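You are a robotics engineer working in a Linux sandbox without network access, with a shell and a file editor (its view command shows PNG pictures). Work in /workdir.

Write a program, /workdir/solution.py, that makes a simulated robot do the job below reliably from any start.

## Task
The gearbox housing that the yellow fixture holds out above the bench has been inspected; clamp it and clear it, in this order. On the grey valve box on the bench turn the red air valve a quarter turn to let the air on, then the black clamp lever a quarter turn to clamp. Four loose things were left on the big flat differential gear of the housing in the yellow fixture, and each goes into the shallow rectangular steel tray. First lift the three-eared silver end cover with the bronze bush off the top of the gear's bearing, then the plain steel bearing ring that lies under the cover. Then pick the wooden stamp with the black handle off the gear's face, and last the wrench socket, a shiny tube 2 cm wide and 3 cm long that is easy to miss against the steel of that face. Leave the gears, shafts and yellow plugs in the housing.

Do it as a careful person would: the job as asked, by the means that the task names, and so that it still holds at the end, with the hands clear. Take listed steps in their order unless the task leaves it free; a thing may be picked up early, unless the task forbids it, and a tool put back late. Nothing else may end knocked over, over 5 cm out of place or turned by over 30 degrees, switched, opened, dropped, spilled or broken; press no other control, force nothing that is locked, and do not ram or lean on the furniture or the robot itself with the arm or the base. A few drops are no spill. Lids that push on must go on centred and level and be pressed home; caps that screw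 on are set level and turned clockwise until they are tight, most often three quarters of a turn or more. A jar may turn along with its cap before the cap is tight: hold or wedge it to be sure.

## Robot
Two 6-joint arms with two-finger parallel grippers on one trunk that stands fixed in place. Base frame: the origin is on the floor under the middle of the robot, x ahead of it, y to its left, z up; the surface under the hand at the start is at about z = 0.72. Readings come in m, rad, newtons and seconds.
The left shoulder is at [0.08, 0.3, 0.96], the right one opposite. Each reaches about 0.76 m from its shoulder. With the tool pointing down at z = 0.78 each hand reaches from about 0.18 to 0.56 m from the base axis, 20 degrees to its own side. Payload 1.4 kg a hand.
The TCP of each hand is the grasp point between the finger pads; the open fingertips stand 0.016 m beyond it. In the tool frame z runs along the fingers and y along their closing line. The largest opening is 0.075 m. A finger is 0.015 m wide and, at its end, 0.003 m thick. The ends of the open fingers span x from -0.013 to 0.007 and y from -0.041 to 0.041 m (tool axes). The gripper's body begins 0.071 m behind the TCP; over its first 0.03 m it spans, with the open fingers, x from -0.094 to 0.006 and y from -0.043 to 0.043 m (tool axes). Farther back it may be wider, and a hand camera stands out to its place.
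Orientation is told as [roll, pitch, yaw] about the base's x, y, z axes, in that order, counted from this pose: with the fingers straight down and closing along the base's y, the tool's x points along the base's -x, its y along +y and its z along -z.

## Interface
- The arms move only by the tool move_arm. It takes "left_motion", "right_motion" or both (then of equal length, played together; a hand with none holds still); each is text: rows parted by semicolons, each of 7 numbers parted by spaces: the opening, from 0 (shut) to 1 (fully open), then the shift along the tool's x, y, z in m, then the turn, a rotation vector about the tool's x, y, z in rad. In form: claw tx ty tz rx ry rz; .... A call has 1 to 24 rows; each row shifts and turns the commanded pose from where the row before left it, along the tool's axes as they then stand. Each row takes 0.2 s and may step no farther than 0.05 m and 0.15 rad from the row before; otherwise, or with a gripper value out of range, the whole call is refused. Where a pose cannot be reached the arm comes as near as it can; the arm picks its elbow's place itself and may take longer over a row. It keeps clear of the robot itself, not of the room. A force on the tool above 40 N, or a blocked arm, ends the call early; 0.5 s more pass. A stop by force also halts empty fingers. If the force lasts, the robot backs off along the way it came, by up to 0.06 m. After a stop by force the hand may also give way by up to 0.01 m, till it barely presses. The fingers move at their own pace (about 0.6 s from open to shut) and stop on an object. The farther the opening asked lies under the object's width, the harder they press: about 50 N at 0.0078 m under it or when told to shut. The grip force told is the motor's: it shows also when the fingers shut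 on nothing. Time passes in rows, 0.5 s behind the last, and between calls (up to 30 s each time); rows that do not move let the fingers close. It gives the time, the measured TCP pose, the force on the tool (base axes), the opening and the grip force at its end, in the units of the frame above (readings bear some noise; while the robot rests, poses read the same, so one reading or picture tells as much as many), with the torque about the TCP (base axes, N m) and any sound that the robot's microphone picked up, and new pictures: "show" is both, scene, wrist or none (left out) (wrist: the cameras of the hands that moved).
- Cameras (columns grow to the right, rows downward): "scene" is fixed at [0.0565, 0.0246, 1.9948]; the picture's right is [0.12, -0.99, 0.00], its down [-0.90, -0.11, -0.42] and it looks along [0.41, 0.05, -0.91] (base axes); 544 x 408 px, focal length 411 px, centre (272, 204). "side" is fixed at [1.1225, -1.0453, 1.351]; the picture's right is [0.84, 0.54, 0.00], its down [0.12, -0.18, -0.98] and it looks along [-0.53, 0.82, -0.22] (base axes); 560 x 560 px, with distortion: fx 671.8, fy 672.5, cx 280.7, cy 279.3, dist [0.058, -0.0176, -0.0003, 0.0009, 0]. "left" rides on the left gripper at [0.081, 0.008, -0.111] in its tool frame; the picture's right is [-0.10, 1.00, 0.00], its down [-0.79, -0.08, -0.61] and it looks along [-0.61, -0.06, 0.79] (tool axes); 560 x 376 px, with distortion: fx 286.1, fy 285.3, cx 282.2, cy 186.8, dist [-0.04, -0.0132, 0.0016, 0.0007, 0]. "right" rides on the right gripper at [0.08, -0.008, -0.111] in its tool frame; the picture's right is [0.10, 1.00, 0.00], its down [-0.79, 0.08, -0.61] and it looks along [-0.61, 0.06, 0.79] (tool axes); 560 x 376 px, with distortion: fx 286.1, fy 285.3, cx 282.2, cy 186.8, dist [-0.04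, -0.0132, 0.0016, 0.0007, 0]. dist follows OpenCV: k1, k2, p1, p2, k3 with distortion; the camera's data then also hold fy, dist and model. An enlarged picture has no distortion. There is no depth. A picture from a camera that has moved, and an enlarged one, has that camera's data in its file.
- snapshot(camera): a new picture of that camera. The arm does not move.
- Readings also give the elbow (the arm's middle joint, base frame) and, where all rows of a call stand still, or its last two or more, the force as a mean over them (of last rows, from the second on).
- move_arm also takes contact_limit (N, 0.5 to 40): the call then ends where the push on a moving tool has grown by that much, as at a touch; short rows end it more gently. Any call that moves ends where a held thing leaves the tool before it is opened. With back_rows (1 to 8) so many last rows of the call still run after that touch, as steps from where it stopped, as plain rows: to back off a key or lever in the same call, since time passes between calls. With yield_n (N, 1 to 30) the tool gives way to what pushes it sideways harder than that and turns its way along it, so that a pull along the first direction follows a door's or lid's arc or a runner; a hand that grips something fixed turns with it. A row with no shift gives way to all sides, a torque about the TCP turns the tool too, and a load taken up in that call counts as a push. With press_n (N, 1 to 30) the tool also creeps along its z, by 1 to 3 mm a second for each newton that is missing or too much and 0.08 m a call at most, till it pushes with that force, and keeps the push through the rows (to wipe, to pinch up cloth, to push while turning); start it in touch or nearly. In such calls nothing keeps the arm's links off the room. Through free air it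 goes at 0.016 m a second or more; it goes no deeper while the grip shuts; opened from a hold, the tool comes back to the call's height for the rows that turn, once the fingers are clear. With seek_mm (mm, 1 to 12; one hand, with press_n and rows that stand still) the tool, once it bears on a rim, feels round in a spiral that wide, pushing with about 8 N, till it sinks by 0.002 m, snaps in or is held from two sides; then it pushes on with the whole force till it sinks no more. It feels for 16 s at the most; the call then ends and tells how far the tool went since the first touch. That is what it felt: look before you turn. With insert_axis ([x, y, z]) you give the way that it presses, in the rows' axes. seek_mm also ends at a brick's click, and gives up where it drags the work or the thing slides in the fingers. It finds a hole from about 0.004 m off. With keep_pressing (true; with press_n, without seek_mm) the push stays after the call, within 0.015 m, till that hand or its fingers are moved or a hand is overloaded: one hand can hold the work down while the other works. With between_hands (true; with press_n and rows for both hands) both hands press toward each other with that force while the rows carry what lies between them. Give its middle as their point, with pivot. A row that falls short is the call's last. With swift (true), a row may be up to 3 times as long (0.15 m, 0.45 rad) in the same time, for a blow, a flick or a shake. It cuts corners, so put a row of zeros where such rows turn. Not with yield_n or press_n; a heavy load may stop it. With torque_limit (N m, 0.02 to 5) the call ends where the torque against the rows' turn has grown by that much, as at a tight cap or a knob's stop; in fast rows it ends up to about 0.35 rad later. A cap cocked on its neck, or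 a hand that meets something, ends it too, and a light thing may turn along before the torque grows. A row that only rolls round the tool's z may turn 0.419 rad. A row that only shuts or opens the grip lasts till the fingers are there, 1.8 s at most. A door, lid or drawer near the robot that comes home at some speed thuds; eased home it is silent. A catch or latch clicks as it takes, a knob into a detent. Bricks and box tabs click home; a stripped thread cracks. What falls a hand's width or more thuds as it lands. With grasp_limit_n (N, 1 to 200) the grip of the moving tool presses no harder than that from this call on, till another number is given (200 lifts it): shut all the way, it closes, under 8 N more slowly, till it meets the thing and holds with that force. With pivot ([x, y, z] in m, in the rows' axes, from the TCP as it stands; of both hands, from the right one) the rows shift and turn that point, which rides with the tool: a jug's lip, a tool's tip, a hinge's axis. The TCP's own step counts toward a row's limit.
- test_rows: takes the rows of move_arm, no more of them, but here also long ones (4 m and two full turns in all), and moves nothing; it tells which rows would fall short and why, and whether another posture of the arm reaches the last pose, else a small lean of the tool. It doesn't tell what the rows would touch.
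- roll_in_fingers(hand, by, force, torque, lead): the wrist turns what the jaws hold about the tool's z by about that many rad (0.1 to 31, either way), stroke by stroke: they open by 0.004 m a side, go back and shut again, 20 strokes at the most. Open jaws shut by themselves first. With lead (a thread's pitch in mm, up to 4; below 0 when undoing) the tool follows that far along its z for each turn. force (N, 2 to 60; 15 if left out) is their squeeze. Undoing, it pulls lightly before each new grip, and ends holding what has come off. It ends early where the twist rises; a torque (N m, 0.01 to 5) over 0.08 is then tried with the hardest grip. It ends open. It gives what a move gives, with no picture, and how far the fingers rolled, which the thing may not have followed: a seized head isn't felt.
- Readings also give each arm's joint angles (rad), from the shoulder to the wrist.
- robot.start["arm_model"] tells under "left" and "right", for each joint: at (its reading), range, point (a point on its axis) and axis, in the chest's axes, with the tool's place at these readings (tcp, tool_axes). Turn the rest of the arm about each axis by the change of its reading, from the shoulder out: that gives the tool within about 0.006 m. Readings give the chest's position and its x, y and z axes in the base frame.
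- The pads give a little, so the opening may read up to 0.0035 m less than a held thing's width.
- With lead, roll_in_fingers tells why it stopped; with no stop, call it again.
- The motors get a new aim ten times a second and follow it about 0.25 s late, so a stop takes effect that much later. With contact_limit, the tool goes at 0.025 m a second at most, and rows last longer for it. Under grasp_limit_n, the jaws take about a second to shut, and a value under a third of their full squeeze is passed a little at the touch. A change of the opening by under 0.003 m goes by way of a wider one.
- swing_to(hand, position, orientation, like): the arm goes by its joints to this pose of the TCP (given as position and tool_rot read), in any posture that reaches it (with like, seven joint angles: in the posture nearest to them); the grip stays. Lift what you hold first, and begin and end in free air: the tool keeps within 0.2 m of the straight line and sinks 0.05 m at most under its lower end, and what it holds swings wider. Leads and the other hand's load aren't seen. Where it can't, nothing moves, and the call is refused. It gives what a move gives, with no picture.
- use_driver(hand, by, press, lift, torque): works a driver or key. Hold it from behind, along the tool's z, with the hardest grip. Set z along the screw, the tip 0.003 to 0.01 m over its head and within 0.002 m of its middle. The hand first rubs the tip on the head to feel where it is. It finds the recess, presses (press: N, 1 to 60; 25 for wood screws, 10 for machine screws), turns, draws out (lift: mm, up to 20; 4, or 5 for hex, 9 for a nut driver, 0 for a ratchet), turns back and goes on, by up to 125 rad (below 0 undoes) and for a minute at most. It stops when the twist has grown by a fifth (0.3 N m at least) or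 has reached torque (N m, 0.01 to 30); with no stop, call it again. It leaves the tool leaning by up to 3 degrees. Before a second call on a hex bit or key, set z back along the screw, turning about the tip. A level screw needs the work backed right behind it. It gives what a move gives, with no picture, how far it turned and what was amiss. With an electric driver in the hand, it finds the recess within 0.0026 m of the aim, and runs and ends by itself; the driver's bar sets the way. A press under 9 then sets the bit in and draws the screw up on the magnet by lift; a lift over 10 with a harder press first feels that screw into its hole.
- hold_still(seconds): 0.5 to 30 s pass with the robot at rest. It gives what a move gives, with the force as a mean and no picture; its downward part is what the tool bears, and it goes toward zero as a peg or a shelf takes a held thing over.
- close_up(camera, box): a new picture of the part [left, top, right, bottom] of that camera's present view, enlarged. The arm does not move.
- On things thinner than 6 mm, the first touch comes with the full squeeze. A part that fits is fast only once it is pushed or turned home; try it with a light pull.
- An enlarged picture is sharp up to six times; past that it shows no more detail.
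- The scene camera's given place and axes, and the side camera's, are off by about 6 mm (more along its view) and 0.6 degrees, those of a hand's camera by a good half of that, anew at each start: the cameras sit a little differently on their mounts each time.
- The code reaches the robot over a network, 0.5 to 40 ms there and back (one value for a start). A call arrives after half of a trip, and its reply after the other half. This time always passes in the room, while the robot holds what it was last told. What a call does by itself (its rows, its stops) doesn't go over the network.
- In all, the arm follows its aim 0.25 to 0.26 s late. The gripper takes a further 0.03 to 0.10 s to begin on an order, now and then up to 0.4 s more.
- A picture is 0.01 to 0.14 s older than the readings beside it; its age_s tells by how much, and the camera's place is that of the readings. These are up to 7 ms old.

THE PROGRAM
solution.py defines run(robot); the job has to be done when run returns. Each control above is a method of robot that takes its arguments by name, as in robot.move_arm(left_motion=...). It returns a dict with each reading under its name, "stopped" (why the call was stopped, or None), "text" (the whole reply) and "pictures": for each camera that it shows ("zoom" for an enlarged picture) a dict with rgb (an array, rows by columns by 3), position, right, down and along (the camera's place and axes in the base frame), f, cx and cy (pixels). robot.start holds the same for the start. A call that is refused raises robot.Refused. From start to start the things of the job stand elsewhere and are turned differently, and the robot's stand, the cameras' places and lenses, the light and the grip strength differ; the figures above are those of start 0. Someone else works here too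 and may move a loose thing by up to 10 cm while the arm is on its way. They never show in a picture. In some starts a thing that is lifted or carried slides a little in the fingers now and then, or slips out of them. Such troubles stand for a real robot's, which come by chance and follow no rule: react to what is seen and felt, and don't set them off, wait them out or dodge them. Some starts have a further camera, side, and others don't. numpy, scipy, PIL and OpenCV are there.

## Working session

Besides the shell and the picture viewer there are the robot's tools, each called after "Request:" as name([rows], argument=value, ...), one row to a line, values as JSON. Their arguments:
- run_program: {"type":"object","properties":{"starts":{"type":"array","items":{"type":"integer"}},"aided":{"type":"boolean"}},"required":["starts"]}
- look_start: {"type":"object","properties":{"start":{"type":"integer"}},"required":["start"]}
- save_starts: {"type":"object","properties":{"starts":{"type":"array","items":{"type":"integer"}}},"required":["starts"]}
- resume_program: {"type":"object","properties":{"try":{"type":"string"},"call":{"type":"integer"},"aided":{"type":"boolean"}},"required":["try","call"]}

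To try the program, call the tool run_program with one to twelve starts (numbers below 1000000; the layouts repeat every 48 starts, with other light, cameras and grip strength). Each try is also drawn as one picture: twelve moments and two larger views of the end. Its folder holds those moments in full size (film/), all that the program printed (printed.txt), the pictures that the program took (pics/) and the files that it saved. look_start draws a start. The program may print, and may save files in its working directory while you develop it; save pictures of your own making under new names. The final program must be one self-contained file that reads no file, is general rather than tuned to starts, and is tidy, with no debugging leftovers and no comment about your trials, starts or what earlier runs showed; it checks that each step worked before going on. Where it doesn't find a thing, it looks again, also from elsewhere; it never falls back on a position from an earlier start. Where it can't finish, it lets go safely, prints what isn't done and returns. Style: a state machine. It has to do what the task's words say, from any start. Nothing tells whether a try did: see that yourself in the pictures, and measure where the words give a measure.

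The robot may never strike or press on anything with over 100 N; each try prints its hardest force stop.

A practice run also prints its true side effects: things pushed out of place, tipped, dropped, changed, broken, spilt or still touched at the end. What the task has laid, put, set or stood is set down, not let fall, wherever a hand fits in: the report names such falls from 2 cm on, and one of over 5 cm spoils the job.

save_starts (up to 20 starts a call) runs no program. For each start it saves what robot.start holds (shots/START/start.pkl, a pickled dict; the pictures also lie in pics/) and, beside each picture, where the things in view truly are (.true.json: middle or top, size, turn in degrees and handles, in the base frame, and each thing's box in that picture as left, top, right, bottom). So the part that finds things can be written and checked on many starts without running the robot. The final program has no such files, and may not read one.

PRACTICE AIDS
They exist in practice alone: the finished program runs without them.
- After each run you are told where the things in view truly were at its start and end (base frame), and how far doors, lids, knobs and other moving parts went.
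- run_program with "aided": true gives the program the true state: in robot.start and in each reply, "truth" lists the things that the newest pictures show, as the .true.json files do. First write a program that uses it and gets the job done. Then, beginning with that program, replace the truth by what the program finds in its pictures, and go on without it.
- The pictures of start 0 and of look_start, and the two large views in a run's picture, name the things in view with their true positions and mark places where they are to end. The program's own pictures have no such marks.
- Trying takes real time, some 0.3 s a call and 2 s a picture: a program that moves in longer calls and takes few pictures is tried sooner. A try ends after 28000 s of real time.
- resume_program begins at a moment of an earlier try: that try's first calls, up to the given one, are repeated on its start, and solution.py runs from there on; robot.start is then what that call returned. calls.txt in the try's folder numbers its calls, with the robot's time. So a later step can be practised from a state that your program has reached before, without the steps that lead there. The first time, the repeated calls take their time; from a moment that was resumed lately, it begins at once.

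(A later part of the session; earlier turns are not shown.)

```bash
cd /workdir && cat src/70_job.py
```

```text
# ---------------------------------------------------------------- the job

class Lever(NamedTuple):
    name: str
    sense: int   # 1 if it is turned anticlockwise, -1 if clockwise
    stop: float  # where it points when turned, in degrees from the valve box's x axis


LEVERS = [Lever('red air valve', 1, 0), Lever('black clamp lever', -1, -90)]
MOST_TRIES = 8


class Job:
    """A state machine: each state does one step, checks it, and returns the next state."""

    def __init__(self, robot):
        self.robot = robot
        self.hands = [Hand(robot, 'left'), Hand(robot, 'right')]
        self.cell = Cell(robot, self.hands)
        self.hand = self.ways = self.grip = None
        self.turned = 0
        self.tries = 0  # of the present state, for the present lever or part

    def run(self):
        state, visits = self.survey, collections.Counter()
        while state:
            step = state.__name__, self.turned, self.cell.next_part()
            visits[step] = self.tries = visits[step] + 1
            try:
                state = state() if self.tries <= MOST_TRIES else self.give_up()
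            except (Trouble, self.robot.Refused) as trouble:
                print('Setback: %s.' % trouble)
                state = self.recover
        left = [*LEVERS[self.turned:], *(part for part in self.cell.parts if part.place != 'tray')]
        print('Not done: the %s.' % ', the '.join(step.name for step in left) if left else 'All done.')

    # ---- states: finding the work

    def survey(self):
        cell = self.cell
        for name, find in (('valve box', cell.find_box), ('gear', cell.find_gear), ('tray', cell.find_tray)):
            if not any(map(find, cell.views())):
                raise Trouble('the %s is not in sight' % name)
        self.hand, picker = (min(self.hands, key=lambda hand: np.linalg.norm(hand.chain.shoulder - at))
                             for at in (cell.box.world(BLACK_PIVOT / 2), cell.gear.at))
        self.ways = Ways(cell, picker)
        return self.view_levers

    def look_again(self):
        """Swing the hands aside, outward and inward by turns, for new views."""
        for hand in self.hands:
            heading = hand.outward * (35 if self.tries % 2 else -25)
            hand.travel(Pose(hand.chain.shoulder + level(heading) * 0.23 - UP * 0.05, attitude(heading, 85)))
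        self.cell.overview()
        return self.survey

    def resume(self):
        """Go on with what is left."""
        part = self.cell.next_part()
        if self.turned < len(LEVERS):
            return self.view_levers
        if part is None:
            return self.withdraw
        if self.hand.laden:
            return self.carry
        return self.view_gear if part.place == 'gear' else self.search

    # ---- states: the levers

    def view_levers(self):
        """See how far the lever that is next has been turned."""
        hand, cell, (name, _, stop) = self.hand, self.cell, LEVERS[self.turned]
        hand.site, hand.claw = 'levers', 0.0
        middle = cell.box.world(BLACK_PIVOT / 2)
        heading = hand.heading_to(middle) + 8 * (self.tries // 3) * (-1) ** self.tries
        hand.travel(hand.steepest(middle - level(heading) * 0.08 + UP * 0.115, heading, range(62, 41, -4)), lead=0.0)
        view = hand.register([cell.box])
        home = Thing(cell.levers[self.turned].shape, cell.levers[self.turned].at, cell.box.yaw + stop)
        (handle,), fit = seek(view, [home], 0.0, 95)
        if fit.tint < 0.3:
            raise Trouble('the %s is not in sight' % name)
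        cell.levers[self.turned] = handle
        if abs(wrap(handle.yaw - home.yaw)) < 1 + self.tries:
            self.turned += 1
        return self.turn_lever if self.turned < len(LEVERS) else self.leave_levers

    def turn_lever(self):
        """Push the next lever round to its stop with the shut fingers."""
        hand, handle, (_, sense, stop) = self.hand, self.cell.levers[self.turned], LEVERS[self.turned]
        home = Thing(handle.shape, handle.at, self.cell.box.yaw + stop)
        heading = hand.heading_to(handle.at)
        axes = hand.steepest(handle.at + level(heading) * 0.05 + UP * 0.05, heading, range(66, 45, -4)).axes
        angles = handle.yaw + sense * np.arange(-60, sense * wrap(home.yaw - handle.yaw) + 10, 2)
        arc = np.array([handle.at + level(angle) * 0.046 + UP * 0.009 - axes[:, 2] * 0.013 for angle in angles])
        first = max(np.argmax(hand.clearance(arc, axes, 0.0, [handle]) < 0.010) - 1, 0)
        last = first + np.argmax(hand.clearance(arc[first:], axes, 0.0, [home]) < 0.0) + 3
        hand.stroke([Pose(at, axes) for at in arc[first:last + 1]])
        return self.view_levers

    def leave_levers(self):
        """Hand over to the arm that is nearer to the gear."""
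        hand, self.hand = self.hand, self.ways.hand
        hand.site, hand.claw = None, 1.0
        if hand is not self.hand:
            heading = hand.outward * 50
            hand.travel(Pose(hand.chain.shoulder + level(heading) * 0.3 + UP * 0.02, attitude(heading, 80)))
        return self.view_bench

    # ---- states: taking a part off the gear

    def view_bench(self):
        """Note how the bench looks, so that a part that falls on it will stand out."""
        for _ in self.overviews():
            self.cell.keep_backdrop()
        return self.meet_tray

    def meet_tray(self):
        """Learn the hand's error at the tray while nothing in the fingers blocks its view."""
        self.view_tray(*self.ways.downward())
        return self.resume

    def view_gear(self):
        """Rise before the housing and find the parts that are still on the gear."""
        hand, cell, part = self.hand, self.cell, self.cell.next_part()
        hand.site, hand.claw = 'gear', part.opening / FULL_OPENING
        hand.travel(*self.ways.upward())
        cell.overview()
        above = cell.close_up(cell.gear.at, 0.13)
        bare = (cell.cover, cell.stamp) if part is cell.cover else cell.parts
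        seen = [other for other in bare if other.place == 'gear' and cell.find_on_gear(other, above)]
        view = self.register_gear()
        if part not in seen and not cell.find_on_gear(part, view):
            return self.search
        hand.travel(self.ways.over_gear(part, self.tries))
        self.register_gear()
        return self.choose_grip

    def choose_grip(self):
        self.grip = self.ways.plan_grip(self.cell.next_part())
        return self.draw_nearer if self.grip.pull else self.approach

    def draw_nearer(self):
        """Slide the cover a little towards the robot, so that the hand can take it with its camera off the housing."""
        hand, grip = self.hand, self.grip
        hand.claw = grip.opening / FULL_OPENING
        hand.travel(hand.pose().moved(0.04), entry(grip.pose))
        for back in (0.06, 0.035):
            hand.follow([grip.pose.backed(back)], back / 4)
            self.register_gear()
        self.reach_in()
        hand.creep(grip.pose.moved(grip.pull + 0.003), lead=0.0)
        hand.open_to(grip.opening)
        hand.creep(grip.pose.backed(0.05))
        hand.travel(entry(grip.pose))
        grip.part.thing = grip.part.stood = grip.part.thing.shifted(-level(grip.pose.heading()) * grip.pull)
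        return self.view_gear

    def approach(self):
        """Come near in stages, with the camera above the housing's rim, and look at each."""
        hand, cell, part = self.hand, self.cell, self.grip.part
        hand.claw = self.grip.opening / FULL_OPENING
        hand.travel(hovering(self.grip.pose, 0.08))
        for back in (0.055, 0.034):
            pose = self.grip.pose.moved(back, back * SLOPE)
            hand.follow([pose.moved(up=max(FACE_Z + 0.004 - pose.point(hand.mount.at)[2], 0))], back / 4)
            _, fit = seek(self.register_gear(), [part.thing], 0.002, 0, [cell.gear, *cell.things_on('gear', part)], 500)
            if part is not cell.socket and fit.edges < 0.17:
                part.thing = None if self.grip.slide else part.thing
                raise Trouble('the %s is not where it was' % part.name)
            headings = [pose.heading() + swing for swing in (-2, 0, 2)]
            self.grip = best(self.ways.grips(part, headings, self.grip.slide)) or self.grip
        return self.close_in

    def close_in(self):
        """Slide the open fingers round the part, a little high, lower them, and shut them."""
        hand, part, goal = self.hand, self.grip.part, self.grip.pose
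        ahead, high = level(goal.heading()), goal.tipped(1.3)
        hand.creep(high.moved(0.018, 0.005))
        hand.aim(high.moved(0.018, 0.005).at)
        for _ in range(3):
            if (high.at - hand.pose().at) @ ahead > 0.003:
                hand.creep(high)
        hand.aim(goal.at)
        miss, beyond = hand.pose().at - goal.at, (goal.point(FINGERTIP) - part.thing.at) @ ahead
        self.shut(beyond + miss @ ahead > part.past and np.linalg.norm(np.cross(miss, ahead)) < 0.007)
        return self.slide_aside if self.grip.slide else self.lift

    def slide_aside(self):
        """Take the stamp round the gear's face in short steps, for as long as the hand keeps to its way."""
        hand, stamp, centre, start = self.hand, self.cell.stamp, self.cell.gear.at, self.hand.pose()
        for angle in np.linspace(0, self.grip.slide, abs(self.grip.slide) // 8 + 1)[1:]:
            goal = start.swung(centre, angle)
            hand.creep(goal)
            if np.linalg.norm(hand.pose().at - goal.at) > 0.008:
                break
        hand.aim(goal.at)
        hand.open_to(self.grip.opening)
        hand.creep(hand.pose().moved(0.05, 0.03))
        stamp.thing = stamp.thing.swung(centre, angle)
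        return self.view_gear

    def lift(self):
        """The joints give way under the load, so it takes some goes until the part is free.

        To pass over the stamp, a cover or ring goes higher if it has sunk off its seat or the arm is yet to sag."""
        hand, part, start = self.hand, self.grip.part, self.hand.pose()
        hand.laden, part.place = True, 'astray'
        for _ in range(4):
            if hand.pose().at[2] < start.at[2] + 0.013:
                hand.creep(start.moved(0.007, 0.022), lead=0.045)
        if hand.site == 'gear':
            sunk = max(FACE_Z + SEAT - part.thing.footprint()[0][2], 0)
            extra = sunk + max(part.sag - hand.sag(), 0) if part in (self.cell.cover, self.cell.ring) else 0.0
            way = [start.moved(back, up + extra) for back, up in ((0.007, 0.022), (0.04, 0.047), (0.11, 0.07))]
            hand.travel(*way, self.ways.before_gear(COLUMN[-1]), lead=0.04)
        else:
            hand.travel(entry(start))
        self.check_hold()
        return self.carry if hand.site == 'gear' else self.lay_down

    # ---- states: into the tray

    def carry(self):
        """Find the tray anew."""
        self.hand.anchor()
        if not any(map(self.cell.find_tray, self.overviews())):
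            raise Trouble('the tray is not in sight')
        return self.lay_down

    def lay_down(self):
        """Go straight over the part's place if the tray will be in view from there, and else by way of a wider view."""
        hand, tray, way = self.hand, self.cell.tray, self.ways.downward()
        hand.site = 'tray'
        place, laid = self.ways.plan_place(self.grip, tray)
        above = place.moved(up=0.08)
        if self.tries > 2:
            self.grip.part.missed.append(place.heading())
        if self.tries > 1 or hand.share_in_view(above, tray.hull()) < 0.3:
            self.view_tray(*way)
            way = []
        hand.travel(*way, above)
        self.check_hold()
        if hand.share_in_view(hand.pose(), tray.hull()) > 0.2:
            self.register_tray()
        try:
            self.set_down(place)
        except Trouble:
            self.grip.part.missed.append(place.heading())
            raise
        self.grip.part.thing = laid
        return self.check_laid

    def check_laid(self):
        """Look into the tray with the fingers open and, in case they hide the part, with them shut."""
        cell, part = self.cell, self.grip.part
        for claw in (1.0, 0.0):
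            self.hand.claw = claw
            (thing,), fit = seek(self.view_tray(), [part.thing], 0.013, 30, cell.things_on('tray'), 6000)
            if fit.edges > 0.36 and cell.in_tray(thing):
                part.thing, part.place = thing, 'tray'
                break
        return self.resume

    def withdraw(self):
        self.hand.site, self.hand.claw = None, 1.0
        self.hand.travel(*self.ways.downward())

    # ---- states: after a setback

    def recover(self):
        if self.hand is None:
            return self.look_again
        self.back_out()
        return self.resume

    def search(self):
        """Look for a part that is not where it was; failing that, have another look at the gear."""
        cell, part = self.cell, self.cell.next_part()
        found = len(part.searches) < 5 and cell.find_fallen(part, self.likely_spots(part))
        part.searches.append(found)
        if found:
            return self.view_astray if part.place == 'astray' else self.resume
        if part.searches.count(False) > 1:
            return self.give_up
        part.place, part.thing = 'gear', part.stood
        return self.view_gear

    def view_astray(self):
        """Look at a fallen part from near, and decide how to pinch it unless it has landed in the tray."""
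        hand, part = self.hand, self.cell.next_part()
        hand.claw, high = 1.0, part.thing.at[2] > HIGH_UP
        if high:
            hand.site = 'gear'
            hand.travel(*self.ways.upward())
            self.register_gear()
        else:
            self.view_tray(*self.ways.downward())
        try:
            if high:
                hand.travel(self.ways.over_gear(part, self.tries))
            else:
                hand.travel(*self.ways.downward(), self.ways.over_bench(part.thing))
                spot = np.r_[part.thing.footprint()[0][:2], BENCH_Z]
                part.thing = self.cell.recognise(hand.look(), part, spot, 0.025)[0] or part.thing
            self.track(part, *((0.01, 8, 0.015, 0.25) if high else (0.02, 8, 0.006, 0.33)))
            if self.cell.in_tray(part.thing):
                part.place = 'tray'
                return self.resume
            self.grip = self.ways.plan_pinch(part)
        except Trouble:
            part.ruled_out.append(part.thing)
            raise
        return self.pinch

    def pinch(self):
        """Come at a fallen part along the fingers, mending the aim from the hand's pictures, and shut them."""
        hand, part, goal = self.hand, self.grip.part, self.grip.pose
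        hand.claw = self.grip.opening / FULL_OPENING
        hand.travel(entry(goal))
        for back in (0.07, 0.04):
            hand.follow([goal.backed(back)], back / 4)
            goal = Pose(goal.at + self.track(part, back / 6, 0, back / 15, 0.25), goal.axes)
        self.grip = self.grip._replace(pose=goal)
        self.reach_in()
        return self.lift

    def give_up(self):
        """Back out, and set what the hand holds down on the bench before the housing."""
        with contextlib.suppress(Trouble, self.robot.Refused):
            if self.hand:
                self.back_out()
            if self.hand and self.hand.laden:
                way = self.ways.downward()
                self.hand.travel(*way)
                self.set_down(self.ways.plan_place(self.grip, Thing(TRAY, np.r_[way[-1].at[:2], BENCH_Z]))[0])

    # ---- what the states share

    def overviews(self):
        """New overviews, with the raised arm swung farther out of the way for each."""
        for pose in self.ways.lookouts():
            way = [*self.ways.upward()[:-1], pose]
            if np.linalg.norm(pose.at - self.hand.pose().at) > 0.06:
                self.hand.travel(*way)
            yield self.cell.overview()

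    def likely_spots(self, part):
        """Where a part may have got to, each with a reach. A lying socket is too like the gear to be told on it."""
        cell = self.cell
        for view in self.overviews():
            cell.find_tray(view)
            yield from ((spot, 0.03) for spot in islice(cell.changes(part), 4))
        if part.thing and part.thing.at[2] < HIGH_UP:
            yield np.r_[part.thing.footprint()[0][:2], BENCH_Z], 0.04
        if part is not cell.socket:
            yield cell.gear.at, 0.09

    def register_gear(self):
        cell = self.cell
        small = cell.things_on('gear', cell.cover, cell.ring, cell.stamp)
        return self.hand.register([cell.gear, *cell.things_on('gear', cell.socket)], small)

    def register_tray(self):
        view = self.hand.register([self.cell.tray, self.cell.box, *self.cell.levers])
        if seek(view, [self.cell.tray], 0.002, samples=500)[1].edges < 0.17:
            del self.hand.beliefs['tray']
            raise Trouble('the tray is not where it was')
        return view

    def view_tray(self, *way):
        self.hand.site = 'tray'
        self.hand.travel(*way, self.ways.over_bench(self.cell.tray))
        return self.register_tray()

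    def track(self, part, reach, swing, rise, least):
        """Find a fallen part again in the hand's picture. Gives how far it is from where it was thought to be."""
        before, others = part.thing.at, [self.cell.gear, *self.cell.things_on('gear')]
        (part.thing,), fit = seek(self.hand.look(), [part.thing], reach, swing, others, 20000, rise=rise)
        if fit.edges < least:
            raise Trouble('the %s is not where it was' % part.name)
        return part.thing.at - before

    def holding(self):
        """Whether the jaws are as wide as the grip should have them, or hold anything at all in the air."""
        width, (least, most) = self.hand.width(), self.grip.widths
        aloft = np.linalg.norm(self.hand.pose().at - self.grip.pose.at) > 0.02
        return least < width < most or aloft and width > EMPTY

    def check_hold(self):
        if not self.holding():
            raise Trouble('the %s has left the fingers' % self.grip.part.name)

    def reach_in(self):
        """Go the last of the way to the grip along the fingers, and shut them."""
        hand, goal = self.hand, self.grip.pose
        for pose in (goal.backed(0.025), goal.backed(0.01), goal):
            hand.creep(pose)
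            hand.aim(pose.at)
            if np.linalg.norm(hand.pose().at - pose.at) > 0.012:
                break
        self.shut(np.linalg.norm(hand.pose().at - goal.at) < 0.009)

    def shut(self, arrived):
        """At first only far enough to feel the part, so that one that gives way is not flung off."""
        for width in (self.grip.widths[0] - 0.001, 0.0):
            if arrived:
                self.hand.open_to(width)
            if not (arrived and self.holding()):
                self.grip.part.missed.append(self.grip.pose.heading())
                raise Trouble('the fingers did not get the %s' % self.grip.part.name)

    def set_down(self, place):
        """Lower the held part until its edge is down, let it swing flat in a light grip, and let go."""
        hand, grip = self.hand, self.grip
        tilt = angles_of(place.axes)[1] - angles_of(grip.pose.axes)[1]
        edge = grip.part.thing.footprint()[1] * abs(math.sin(math.radians(tilt)))
        for height in (0.06, edge + 0.028, edge):
            hand.creep(place.moved(up=height))
        with contextlib.suppress(Trouble):
            hand.creep(place.moved(up=-0.006), lead=0.0, grasp_limit_n=6)
        hand.laden = False
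        hand.open_to(grip.opening)
        off, clear = way_from(place)
        hand.creep(off, lead=0.0)
        hand.travel(clear)

    def back_out(self):
        """Let go of anything but a lifted part, and draw the hand into free air."""
        hand = self.hand
        if hand.laden:
            hand.open_to(0.0)
            hand.laden = self.holding()
        if not hand.laden and self.grip and EMPTY < hand.width() < self.grip.opening - 0.003:
            hand.open_to(self.grip.opening)
        pose = hand.pose()
        if pose.at[2] > HIGH_UP and np.linalg.norm((pose.at - self.cell.gear.at)[:2]) < 0.15:
            hand.creep(pose.moved(0.02, 0.012), pose.moved(0.08, 0.045), lead=0.0)
        elif pose.at[2] < BENCH_Z + 0.13:
            hand.creep(pose.backed(0.03).moved(up=0.05), lead=0.0)
        elif not self.ways.off_housing(pose):
            hand.creep(pose.moved(0.04), lead=0.0)


def run(robot):
    Job(robot).run()
```

```bash
cd /workdir && cat src/50_cell.py src/60_ways.py
```

```text
# ---------------------------------------------------------------- where things are

SURE = 0.45  # the likeness from which a fallen part is taken to be itself


class Pinch(NamedTuple):
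    """A place to hold a fallen part by, in millimetres about its axis, which recurs every so many degrees."""
    radius: float
    z: float
    width: float
    closing: tuple = (1, 0, 0)  # the line of the jaws: outward, round the axis, along it
    every: int = 15

    def opening(self):
        return min(self.width / 1000 + 0.024, FULL_OPENING)


@dataclass(eq=False)
class Part:
    """A loose thing to be cleared. Lengths are in metres."""
    name: str
    shape: list
    tips: float          # height of the fingertips above its foot, to take it off the gear
    past: float          # how far they must be past its middle, or the jaws squeeze it out
    opening: float       # of the jaws as they come in for that
    widths: tuple        # least and most between the jaws when they hold it so
    corner: tuple        # of the tray that it goes to
    runs_on: float       # ahead of the fingers, as it swings flat there
    rests: list          # the ways that it can lie after a fall, each a tilt and a twist in degrees
    leans: list          # and, roughly, lean on something
    pinches: list
    sag: float = 0.0     # of the stretched arm under its weight
    place: str = 'gear'  # or 'astray', 'tray'
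    thing: Thing = None  # as it was last seen
    stood: Thing = None  # as it last stood on the gear
    missed: list = field(default_factory=list)     # headings from which taking or laying it failed
    searches: list = field(default_factory=list)   # whether each found it
    ruled_out: list = field(default_factory=list)  # what was mistaken for it, or could not be got at


class Cell:
    """What the cameras have shown of the work place."""

    def __init__(self, robot, hands):
        self.robot, self.hands = robot, hands
        self.cover = Part('end cover', COVER, 0.019, 0.004, 0.045, (0.028, 0.033), (1, 1), 0.008,
                          [(0, 0), (180, 0), (138, 22), (138, 98)], list(product((22, 48, 158), (0, 60))),
                          [Pinch(0, 25, 29), Pinch(0, 14, 54), Pinch(25, 4, 20), Pinch(24, 9.5, 19, (0, 0, 1)),
                           Pinch(41, 4, 18, (0, 1, 0), 120)], 0.02)
        self.ring = Part('bearing ring', RING, -0.003, 0.0, 0.075, (0.063, 0.071), (-1, -1), 0.007,
                         [(0, 0), (180, 0)], [(22, 0), (158, 0)],
                         [Pinch(30, 8, 9), Pinch(0, 8, 68.6)], 0.012)
        self.stamp = Part('stamp', STAMP, 0.041, 0.003, 0.050, (0.010, 0.028), (1, -1), -0.004,
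                          [(0, 0), (103, 0), (91, 90)], [(25, 0), (25, 90), (65, 0), (65, 90), (115, 90)],
                          [Pinch(0, 57, 26), Pinch(0, 31, 14)])
        self.socket = Part('socket', SOCKET, 0.011, 0.004, 0.042, (0.016, 0.031), (-1, 1), 0.0,
                           [(0, 0), (85, 0)], [],
                           [Pinch(0, 14, 19), Pinch(0, 14, 28, (0, 0, 1))])
        self.parts = [self.cover, self.ring, self.stamp, self.socket]
        self.gear = self.box = self.tray = self.levers = None
        self.scene = View(robot.start['pictures']['scene'])
        self.backdrop = np.full(self.scene.rgb.shape, np.nan)

    def next_part(self):
        return next((part for part in self.parts if part.place in ('gear', 'astray')), None)

    def things_on(self, place, *but):
        return [part.thing for part in self.parts if part.thing and part.place == place and part not in but]

    def accounted_for(self, part):
        return self.things_on('tray') + part.ruled_out

    def fixed(self, shape):
        return Thing(shape, self.gear.at, self.gear.yaw)

    def in_tray(self, thing):
        return (np.abs(self.tray.local(thing.hull())) < np.r_[TRAY[0].half + TRAY[0].radius + 0.002, 0.1]).all()

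    def room_for_tray(self, points):
        """On the bench, and off the valve box and the blue tray, whose outlines are much like the steel tray's."""
        gaps = np.minimum(self.box.distance(points), self.fixed(BLUE_TRAY).distance(points))
        return (self.fixed(BENCH).distance(points) < 0.01) & (gaps > 0.073)

    # ---- pictures

    def snapshot(self, camera):
        return View(self.robot.snapshot(camera=camera)['pictures'][camera])

    def overview(self):
        self.scene = self.snapshot('scene')
        return self.scene

    def views(self):
        """The overview, and then what each other camera shows."""
        yield self.scene
        yield from (self.snapshot(camera) for camera in self.robot.start['pictures'] if camera != 'scene')

    def close_up(self, point, radius):
        scene = self.scene
        half = radius * scene.f / np.linalg.norm(point - scene.eye) * scene.size / scene.size[1]
        corner = np.clip(scene.pixels(point) - half, 0, scene.size - 2 * half)
        box = [int(value) for value in (*corner, *(corner + 2 * half))]
        return View(self.robot.close_up(camera='scene', box=box)['pictures']['zoom'])

    def bare_detail(self):
        """The detail of the overview, with no numbers where the arms are."""
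        arms = self.scene.covered(ball for hand in self.hands for ball in hand.bulk())
        return np.where(arms[..., None], np.nan, self.scene.detail())

    def keep_backdrop(self):
        """Note how the work place looks, wherever the arms do not hide it."""
        now = self.bare_detail()
        self.backdrop = np.where(np.isnan(now), self.backdrop, now)

    def changes(self, part):
        """Spots on the bench where something of a part's size has come into the overview, the plainest first."""
        scene, now = self.scene, self.bare_detail()
        fresh = np.abs(now - self.backdrop)
        change = np.minimum(fresh, np.abs(now)) - 0.5 * cv2.dilate(np.nan_to_num(abs(self.backdrop)), np.ones((3, 3)))
        change = np.clip(np.nan_to_num(change.max(2)) - 3 * np.nanmedian(fresh), 0, 0.06)
        known = [(at + UP * 0.01, size + 0.01) for at, size in map(Thing.footprint, self.accounted_for(part))]
        change[scene.covered(known + [(point, 0.009) for point in Sketch(scene, [self.tray]).pairs[:, 0]])] = 0
        size = Thing(part.shape, UP).footprint()[1] * scene.f / np.linalg.norm(self.tray.at - scene.eye)
        change = cv2.GaussianBlur(change, (0, 0), 0.75 * size + 1)
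        rows, columns = np.nonzero((change > 0.005) & (change == cv2.dilate(change, np.ones((9, 9)))))
        for pixel in np.c_[columns, rows][np.argsort(-change[rows, columns])]:
            low, high = (scene.on_plane(pixel, z) - UP * 0.01 for z in (BENCH_Z + 0.01, FACE_Z))
            if self.fixed(BENCH).distance(low) < 0.01 < min(self.box.distance(low), self.fixed(BULGES).distance(high)):
                yield low

    # ---- finding things: each tells whether it did

    def find_box(self, view):
        found = []
        for pixel in patches(view.tint_map('red') > 0.5)[:8]:
            box = Thing(VALVE_BOX, view.on_plane(pixel, BENCH_Z + BOX_HEIGHT + 0.025) - UP * 0.025)
            things = [box, Thing(lever('red'), box.at, -90), Thing(lever('black'), box.world(BLACK_PIVOT))]
            found.append(seek(view, things, 0.035, 100, samples=5000))
        if not found:
            return False
        things, _ = likeliest(found)
        view = self.close_up(things[0].world([0.02, -0.09, 0]), 0.16)
        (self.box, *self.levers), fit = seek(view, things, 0.02, 8, samples=10000)
        return fit.edges > 0.38

    def find_gear(self, view):
        at = np.array([0.6, 0.0, FACE_Z])
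        things = [Thing(GEAR, at), Thing(RING, at + UP * SEAT), Thing(COVER[:3], at + UP * (SEAT + 0.016))]
        things, _ = seek(view, things, (0.3, 0.6), samples=40000)
        view = self.close_up(things[0].at, 0.17)
        (gear, ring, cover), _ = seek(view, things, 0.02, samples=4000)
        (housing,), fit = seek(view, [Thing(HOUSING, gear.at, self.box.yaw)], 0.002, 10, [gear], 1000)
        self.gear = Thing(GEAR + HOUSING, gear.at, housing.yaw)
        self.ring.thing = self.ring.stood = ring
        self.cover.thing = self.cover.stood = Thing(COVER, cover.at)
        return fit.edges > 0.35

    def find_tray(self, view):
        """Anywhere on the bench at first, and later near where it was; what lies in it has gone along."""
        zones = [(self.gear.world([-0.22, y, BENCH_Z - FACE_Z]), 0.17) for y in np.linspace(-0.65, 0.15, 6)]
        if self.tray:
            zones = [(self.tray.at, 0.01), (self.tray.at, 0.12)]
        guesses = [seek(view, [Thing(TRAY_GLEAM, at)], reach, 90, samples=40000, allowed=self.room_for_tray)
                   for at, reach in zones]
        tray, most = None, 0.5
        for things, _ in sorted(guesses, key=lambda guess: -guess[1].edges)[:3]:
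            view = self.close_up(things[0].at, 0.16)
            (thing,), fit = seek(view, things, 0.015, 5, [TRUNK], 4000, self.room_for_tray)
            score = fit.edges - 0.3 * np.mean(~view.shows(thing.hull()))
            if score > most:
                tray, most = thing, score
            if most > 0.65:
                break
        if tray is None:
            return False
        old = self.tray or Thing(TRAY, tray.at)
        self.tray = Thing(TRAY, tray.at, old.yaw + wrap(2 * (tray.yaw - old.yaw)) / 2)
        for part in self.parts:
            if part.place == 'tray':
                part.thing = part.thing.swung(old.at, self.tray.yaw - old.yaw).shifted(tray.at - old.at)
        return True

    def find_on_gear(self, part, view):
        """Standing on the gear: where it was last, or else anywhere on the face."""
        others = self.things_on('gear', part, self.socket)
        if part is self.socket:
            at, clearness = odd_spot(view, self.gear, others)
            if clearness > 1.0:
                part.thing = part.stood = seek(view, [Thing(SOCKET, at)], 0.004, 0, [self.gear, *others])[0][0]
            return clearness > 1.0

        def on_face(points):
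            return np.abs(np.linalg.norm(points - self.gear.at, axis=1) - 0.078) < 0.016

        def stands_near(guess):
            (thing,), fit = likeliest(seek(view, [guess.swung(guess.at, turn)], 0.008, swing, [self.gear, *others])
                                      for turn in ((0, 30, 60, 90) if part is self.cover else (0,)))
            found = fit.edges > (0.49 if part is self.stamp and fit.tint < 0.25 else 0.38)
            if found:
                part.thing = part.stood = thing
            return found

        swing = 0 if part is self.ring else 15
        if part.thing and stands_near(part.thing):
            return True
        return part is self.stamp and stands_near(
            seek(view, [Thing(STAMP, self.gear.at)], 0.094, 90, samples=200000, allowed=on_face)[0][0])

    def recognise(self, view, part, spot, reach):
        taken = [thing.plinth(30) for thing in self.accounted_for(part)]
        return recognise(view, part, spot, reach, [self.box, self.fixed(GEAR + BLUE_TRAY), *taken])

    def leaning_ring(self, view):
        """How the ring would lean on its bearing after sliding off it, and how well that fits the view."""
        slant = Thing(RING, self.gear.at + [0.023, 0, 0.033], rot([0, math.radians(41), 0]))
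        others = [self.gear, *self.things_on('gear', self.ring)]
        (thing,), fit = likeliest(seek(view, [slant.swung(self.gear.at, angle)], 0.005, 8, others, 500, tilt=4)
                                  for angle in range(0, 360, 20))
        return thing, fit.edges

    def find_fallen(self, part, spots):
        """Any way up, round the likeliest of some spots. Each has a reach, and a wide one holds more look-alikes.

        A doubtful likeness does not count while the part may still stand on the gear. Unless the part has just been
        laid in the tray, it calls for a nearer look."""
        found, most = None, SURE if part.thing is part.stood and not part.searches else 0.37
        for spot, reach in spots:
            view = self.close_up(spot, reach + 0.06)
            fits = [self.recognise(view, part, spot, reach)]
            if part is self.ring and spot[2] > HIGH_UP:
                fits.append(self.leaning_ring(view))
            thing, score = max(fits, key=lambda pair: pair[1])
            if score - 0.8 * reach > most:
                found, most = thing, score - 0.8 * reach
            if most > 0.55:
                break
        if found:
            sure = most > SURE or not part.searches and part.thing and self.in_tray(part.thing)
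            part.thing, part.place = found, 'tray' if sure and self.in_tray(found) else 'astray'
        return found is not None


# ---------------------------------------------------------------- ways for the hand that clears the gear

SLOPE = 0.4  # of the way down to a part on the gear
HOLDS = np.array([(11, 0), (8, 1.5), (8, 3), (5, 3), (4, 0)]) / 1000  # of the fingertips: past a part's middle, raised
COLUMN = (0.99, 1.1, 1.27)  # heights of the stops in the free column of air between the robot and the housing


class Grip(NamedTuple):
    part: Part
    pose: Pose
    opening: float
    widths: tuple
    merit: float
    slide: float = 0  # degrees round the gear's axis, for a part that is to be slid aside and not lifted
    pull: float = 0   # metres, for one that is to be drawn nearer


def best(grips):
    return max(grips, key=lambda grip: grip.merit, default=None)


def tips_at(point, heading, dip, beyond):
    """The pose with the fingertips at the height of a point, and so far beyond it."""
    axes = attitude(heading, dip)
    return Pose(point + level(heading) * beyond - axes @ FINGERTIP, axes)


def way_to(pose):
    """Places of the TCP as it comes down to a grip on the gear."""
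    return np.array([pose.moved(back, back * SLOPE).at for back in (0, 0.012, 0.024, 0.04, 0.06)])


def way_from(pose):
    """Poses that draw the open fingers off a part that they have set down."""
    return pose.backed(0.02).moved(up=0.032), pose.moved(0.02, 0.08)


def hovering(pose, back):
    """Drawn back from a grip, at a height where the fingers pass over everything on the gear."""
    return pose.moved(back, FACE_Z + 0.1 - pose.point(FINGERTIP)[2])


def entry(pose):
    """Where the way to a pinch begins."""
    return pose.backed(0.08).moved(up=0.05)


def way_in(pose):
    """Places of the TCP on that way."""
    return np.array([pose.backed(back).at for back in (0.005, 0.015, 0.04, 0.08)] + [entry(pose).at])


def shunned(part, heading):
    return sum(0.005 * math.exp(-((heading - missed) / 12) ** 2) for missed in part.missed)


class Ways:
    """Chooses poses that the arm reaches and that keep the hand clear of things."""

    def __init__(self, cell, hand):
        self.cell, self.hand = cell, hand
        self.corners = np.sign(level(hand.heading_to(cell.tray.at)) @ cell.tray.axes)[:2]

    def off_housing(self, *poses):
        return self.cell.fixed(BULGES).distance(np.array([pose.point(KNUCKLE) for pose in poses])).min() > 0.065

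    def feasible(self, *poses):
        return self.off_housing(*poses) and self.hand.reaches(*poses)

    def before_gear(self, z):
        """A stop in the column. A laden hand keeps its dip as well as it can, so that the part stays level."""
        hand, heading = self.hand, self.hand.heading_to(self.cell.gear.at)
        at = self.cell.gear.at - level(heading) * np.interp(z, [1.15, 1.27], [0.26, 0.23])
        dip = np.interp(z, [0.93, 1.27], [60, 30])
        if hand.laden:
            dip = np.clip(angles_of(hand.pose().axes)[1], np.interp(z, COLUMN[:2], [26, 10]), 60)
        return hand.steepest(np.r_[at[:2], z], heading, dip + np.array([0, -4, 6, -8, 12, *range(-12, -70, -4)]))

    def upward(self):
        return [self.before_gear(z) for z in COLUMN if z > min(self.hand.pose().at[2] - 0.03, COLUMN[1])]

    def downward(self):
        return [self.before_gear(z) for z in COLUMN[::-1] if z < max(self.hand.pose().at[2] + 0.08, COLUMN[1])]

    def lookouts(self):
        """Raised poses in which the arm hides different parts of the bench."""
        top, hand = self.before_gear(COLUMN[-1]), self.hand
        poses = [top.swung(hand.chain.shoulder, -hand.outward * swing) for swing in (30, 55)]
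        return [top] + [pose for pose in poses if abs(pose.heading()) < 80 and hand.reaches(pose)]

    def over_gear(self, part, tries):
        """A pose near a part on the gear; with each try it is farther back, where the camera sees more of the gear."""
        hand, at, back = self.hand, part.thing.at, min(0.07 + 0.02 * tries, 0.17)
        poses = [hovering(tips_at(at, hand.heading_to(at), dip, 0.0), back) for dip in (20, 16, 12, 8, 4)]
        return next((pose for pose in poses if hand.reaches(pose.moved(back=-0.02))), poses[-1])

    def over_bench(self, thing):
        """A pose that shows the hand's camera much of a thing on the bench, and keeps a held part well over it."""
        hand, foot, hull, poses = self.hand, thing.footprint()[0], thing.hull(), []
        present = angles_of(hand.pose().axes)[1]
        for back, swing, dip in product((0.1, 0.06, 0.02, -0.04, -0.08), range(-60, 61, 20), range(46, 89, 6)):
            heading = hand.heading_to(foot) + swing
            pose = Pose(foot - level(heading) * back + UP * 0.16, attitude(heading, dip))
            cost = 0.015 * abs(dip - present) + 4 * abs(back) if hand.laden else 0.004 * abs(dip - 70)
            poses.append((hand.share_in_view(pose, hull) - cost - 0.003 * abs(swing), pose))
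        for _, pose in sorted(poses, key=lambda pair: -pair[0]):
            if hand.clearance(*pose, FULL_OPENING, [TRUNK, self.cell.fixed(BULGES)]) > 0.025 and self.feasible(pose):
                return pose
        raise Trouble('the %s hand cannot get over that part of the bench' % hand.side)

    def grips(self, part, headings=None, slide=0, ignored=None):
        """Ways to hold a part that stands on the gear, and to slide it some degrees round the gear's axis.

        Their merit is in the room round the fingers and the camera, a deep hold, and a bent elbow."""
        hand, cell, point = self.hand, self.cell, part.thing.at + UP * part.tips
        straight = hand.heading_to(point)
        loose, housing = [cell.fixed(GEAR), *cell.things_on('gear', part, ignored)], [cell.fixed(BULGES)]
        holds = HOLDS[HOLDS[:, 0] > part.past + 0.0035]
        for heading, (beyond, above) in product(headings or straight + np.arange(-54, 55, 3), holds):
            for dip in (*range(1, 6), *range(6, 31, 2)):
                pose = tips_at(point + UP * above, heading, dip, beyond)
                ends = [pose.swung(cell.gear.at, angle) for angle in {0, slide}]
                solved = [hand.solve(end) for end in ends]
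                if not all(reached for _, reached in solved):
                    break
                room, gap = (min(hand.clearance(way_to(end), end.axes, part.opening, things).min() for end in ends)
                             for things in (loose, housing))
                if room > 0.0 and gap > -0.008:
                    stretch = max(0.7 - min(angles[2] for angles, _ in solved), 0)
                    merit = (min(room, 0.006) + min(3 * gap - 0.004, gap, 0.008) + beyond - above / 2
                             + 2e-4 * min(dip, 20) - 0.12 * stretch ** 2 - 5e-5 * abs(heading - straight))
                    yield Grip(part, pose, part.opening, part.widths, merit - shunned(part, heading), slide)

    def plan_slide(self, part, least):
        """A grip that slides the stamp to where it leaves a part a grip of more than some merit, or None."""
        hand, stamp, centre = self.hand, self.cell.stamp, self.cell.gear.at
        free, merits = sorted(self.grips(part, ignored=stamp), key=lambda grip: -grip.merit)[:250], {}
        obstacles = [self.cell.fixed(HOUSING), *self.cell.things_on('gear', stamp, part)]
        for sense in (1, -1):
            for angle in sense * np.arange(8, 81, 8):
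                slid = stamp.thing.swung(centre, angle)
                if min(thing.distance(slid.hull() + UP * 0.01).min() for thing in obstacles) < 0.006:
                    break
                rooms = [hand.clearance(way_to(grip.pose), grip.pose.axes, grip.opening, [slid]).min() for grip in free]
                merits[angle] = max([-1.0] + [grip.merit + min(room - 0.012, 0) for grip, room in zip(free, rooms)])
        for angle in sorted(merits, key=lambda angle: 1e-4 * abs(angle) - merits[angle]):
            grip = merits[angle] > least and best(self.grips(stamp, slide=angle))
            if grip and grip.merit > 0.018:
                return grip
        return None

    def plan_pull(self, cover):
        """A pinch of the cover's nearest ear from above and below, to draw it a little nearer on the ring, or None."""
        hand, cell, ring, grips = self.hand, self.cell, self.cell.ring.thing, []
        ahead, opening, backs = level(hand.heading_to(ring.at)), 0.026, np.arange(0.011, 0.0185, 0.0005)
        pull = 0.013 + (cover.thing.at - ring.at) @ ahead
        ear = min((cover.thing.world(np.r_[at, 4] / 1000) for at in EARS.values()), key=ahead.dot)
        near = [cell.fixed(GEAR + BULGES), *cell.things_on('gear', cover, cell.ring)]
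        for swing, roll in product(range(-30, 31, 5), (90, -90)):
            heading = bearing(cover.thing.at - ear) + swing
            axes = attitude(heading, 2) @ spin(roll)
            free = hand.clearance(ear - np.outer(backs, axes[:, 2]), axes, opening, [ring]) > 0.0
            pose = Pose(ear, axes).backed(backs[free.argmax()])
            room = hand.clearance(way_in(pose), axes, opening, near).min()
            if pull > 0.008 and free.any() and room > 0.002 and hand.reaches(pose, entry(pose)):
                merit = min(room, 0.007) - backs[free.argmax()] - 5e-5 * abs(swing) - shunned(cover, heading) / 3
                grips.append(Grip(cover, pose, opening, (0.005, 0.013), merit, pull=pull))
        return best(grips)

    def plan_grip(self, part):
        """The best grip for a part on the gear; or, where that is cramped, one that makes more room first."""
        cell, grip = self.cell, best(self.grips(part))
        merit = grip.merit if grip else -0.002
        if part is cell.cover and merit < 0.02:
            grip = self.plan_pull(part) or grip
        if part is cell.ring and cell.stamp.thing and merit < 0.016:
            grip = self.plan_slide(part, merit + 0.002) or grip
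        if not grip:
            raise Trouble('there is no room to take the %s' % part.name)
        return grip

    def pinch_poses(self, thing, pinch, dips):
        """Poses with the pads at a pinch and the fingers clear of what the thing lies on, and what each costs."""
        hand, lifts = self.hand, np.arange(0, 0.0085, 0.001)
        straight, ground = hand.heading_to(thing.at), Thing([Solid((-50, 1), 60)], thing.footprint()[0])
        for twist, dip in product(range(0, 360, pinch.every), dips):
            point = thing.world((level(twist) * pinch.radius + UP * pinch.z) / 1000)
            across = thing.axes @ spin(twist) @ pinch.closing
            across *= math.copysign(1, across @ level(straight + 90))
            heading, roll = bearing(across) - 90, math.degrees(math.atan2(across[2], np.linalg.norm(across[:2])))
            axes = attitude(heading, dip, roll)
            places = point - axes @ PAD + UP * lifts[:, None]
            free = np.minimum(hand.clearance(places, axes, pinch.width / 1000 + 0.003, [thing, ground]),
                              hand.clearance(places, axes, pinch.opening(), [ground])) > -0.001
            if abs(roll) < 50 and free.any():
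                cost = 1e-4 * abs(roll) + 4e-5 * abs(wrap(heading - straight))
                cost += 0.3 * lifts[free.argmax()] + 3e-5 * abs(dip - np.mean(dips))
                yield Pose(places[free.argmax()], axes), cost

    def plan_pinch(self, part):
        """The way to take up a fallen part, as it lies, that leaves the most room round the hand."""
        hand, cell, grips = self.hand, self.cell, []
        if part.thing.at[2] > HIGH_UP:
            dips, margin, near = range(0, 41, 5), -0.006, [cell.fixed(GEAR), *cell.things_on('gear')]
        else:
            dips, margin = range(48, 91, 6), 0.01
            near = [cell.fixed(BLUE_TRAY), Thing(TRAY_WALLS, cell.tray.at, cell.tray.yaw), cell.box, *cell.levers,
                    *cell.things_on('tray')]
        for rank, pinch in enumerate(part.pinches):
            width, opening = pinch.width / 1000, pinch.opening()
            for pose, cost in self.pinch_poses(part.thing, pinch, dips):
                if self.feasible(pose, entry(pose)):
                    way = way_in(pose)
                    room = min(hand.clearance(way, pose.axes, opening, [part.thing, *near]).min(),
                               hand.clearance(way, pose.axes, opening, [TRUNK, cell.fixed(BULGES)]).min() - margin)
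                    if room > 0.001:
                        merit = min(room, 0.008) - cost - 0.002 * rank - shunned(part, pose.heading())
                        grips.append(Grip(part, pose, opening, (max(width - 0.008, EMPTY), width + 0.008), merit))
        if not grips:
            raise Trouble('there is no room to take up the %s' % part.name)
        return best(grips)

    def spots_for(self, part, tray, bounds):
        """The best spots for a part in a tray, and their merits: towards its corner, with room left for the rest."""
        spots = np.array([(x, y, 4) for x in range(-60, 61, 6) for y in range(-80, 81, 8)]) / 1000
        bias, spots = 0.06 * spots[:, :2] @ (self.corners * part.corner), tray.world(spots)
        room = np.min([thing.distance(spots + UP * 0.005) for thing in bounds], axis=0)
        room[TRUNK.distance(spots + UP * 0.12) < 0.065] = -1
        apart, size = np.linalg.norm(spots[:, None] - spots, axis=2), part.thing.footprint()[1]
        free, least = np.minimum(room, apart - size), np.minimum(room - size, 0.008)
        for other in (thing.footprint()[1] for thing in self.cell.things_on('gear')):
            then = np.argmax(np.minimum(free - other, 0.008) + 0.06 * apart, axis=1)
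            least = np.minimum(least, free[np.arange(len(spots)), then] - other)
            free = np.minimum(free, apart[then] - other)
        merits = np.minimum(room - size, 0.01) + 2 * least + bias
        top = np.argsort(-merits)[:40]
        return spots[top], merits[top]

    def plan_place(self, grip, tray):
        """A pose that sets a held part down in a tray, and the part as it will then lie."""
        hand, cell, part = self.hand, self.cell, grip.part
        foot, (held, steep, roll) = part.thing.footprint()[0], angles_of(grip.pose.axes)
        tips = grip.pose.point(FINGERTIP) - foot - level(held) * part.runs_on * (part.thing is part.stood)
        tips[2] = max(tips[2] - 0.001, 0.002)
        laid = cell.things_on('tray')
        bounds = [Thing(TRAY_WALLS, tray.at, tray.yaw), *(thing.plinth(12) for thing in laid)]
        (spots, merits), plans = self.spots_for(part, tray, bounds), []
        steady = 20 if part is cell.socket else 36  # the tilt from which it still settles on its foot
        for swing, dip in product(range(-90, 91, 15), range(28, 89, 4)):
            heading = hand.heading_to(tray.at) + swing
            axes = attitude(heading, dip, roll)
            places = spots + spin(heading - held) @ tips - axes @ FINGERTIP
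            gaps = hand.clearance(places, axes, grip.opening, [*bounds, *laid, cell.box, *cell.levers])
            for first, up in product((Pose(places[0], axes), hand.as_read(Pose(places[0], axes))), (0.0, 0.08)):
                raised = places - places[0] + first.at + UP * up
                gaps = np.minimum(gaps, hand.clearance(raised, first.axes, grip.opening, [TRUNK]) - 0.004)
            most = min(places[0, 2] + (axes @ hand.mount.at)[2] - 0.018 - BENCH_Z, 0.008)
            tilt = abs(dip - steep)
            cost = max(2e-4 * tilt, 2e-3 * (tilt - steady)) + 5e-5 * abs(swing) + 3 * shunned(part, heading)
            scores = merits + np.minimum(gaps, most) - cost
            plans += [(score, Pose(at, axes), heading, spot) for score, at, spot in zip(scores, places, spots)]
        for _, pose, heading, spot in sorted(plans, key=lambda plan: -plan[0])[:2000]:
            if self.feasible(*way_from(pose), pose.moved(up=0.08), pose):
                return pose, part.thing.swung(foot, heading - held).shifted(spot - foot)
        raise Trouble('the tray is out of reach')
```

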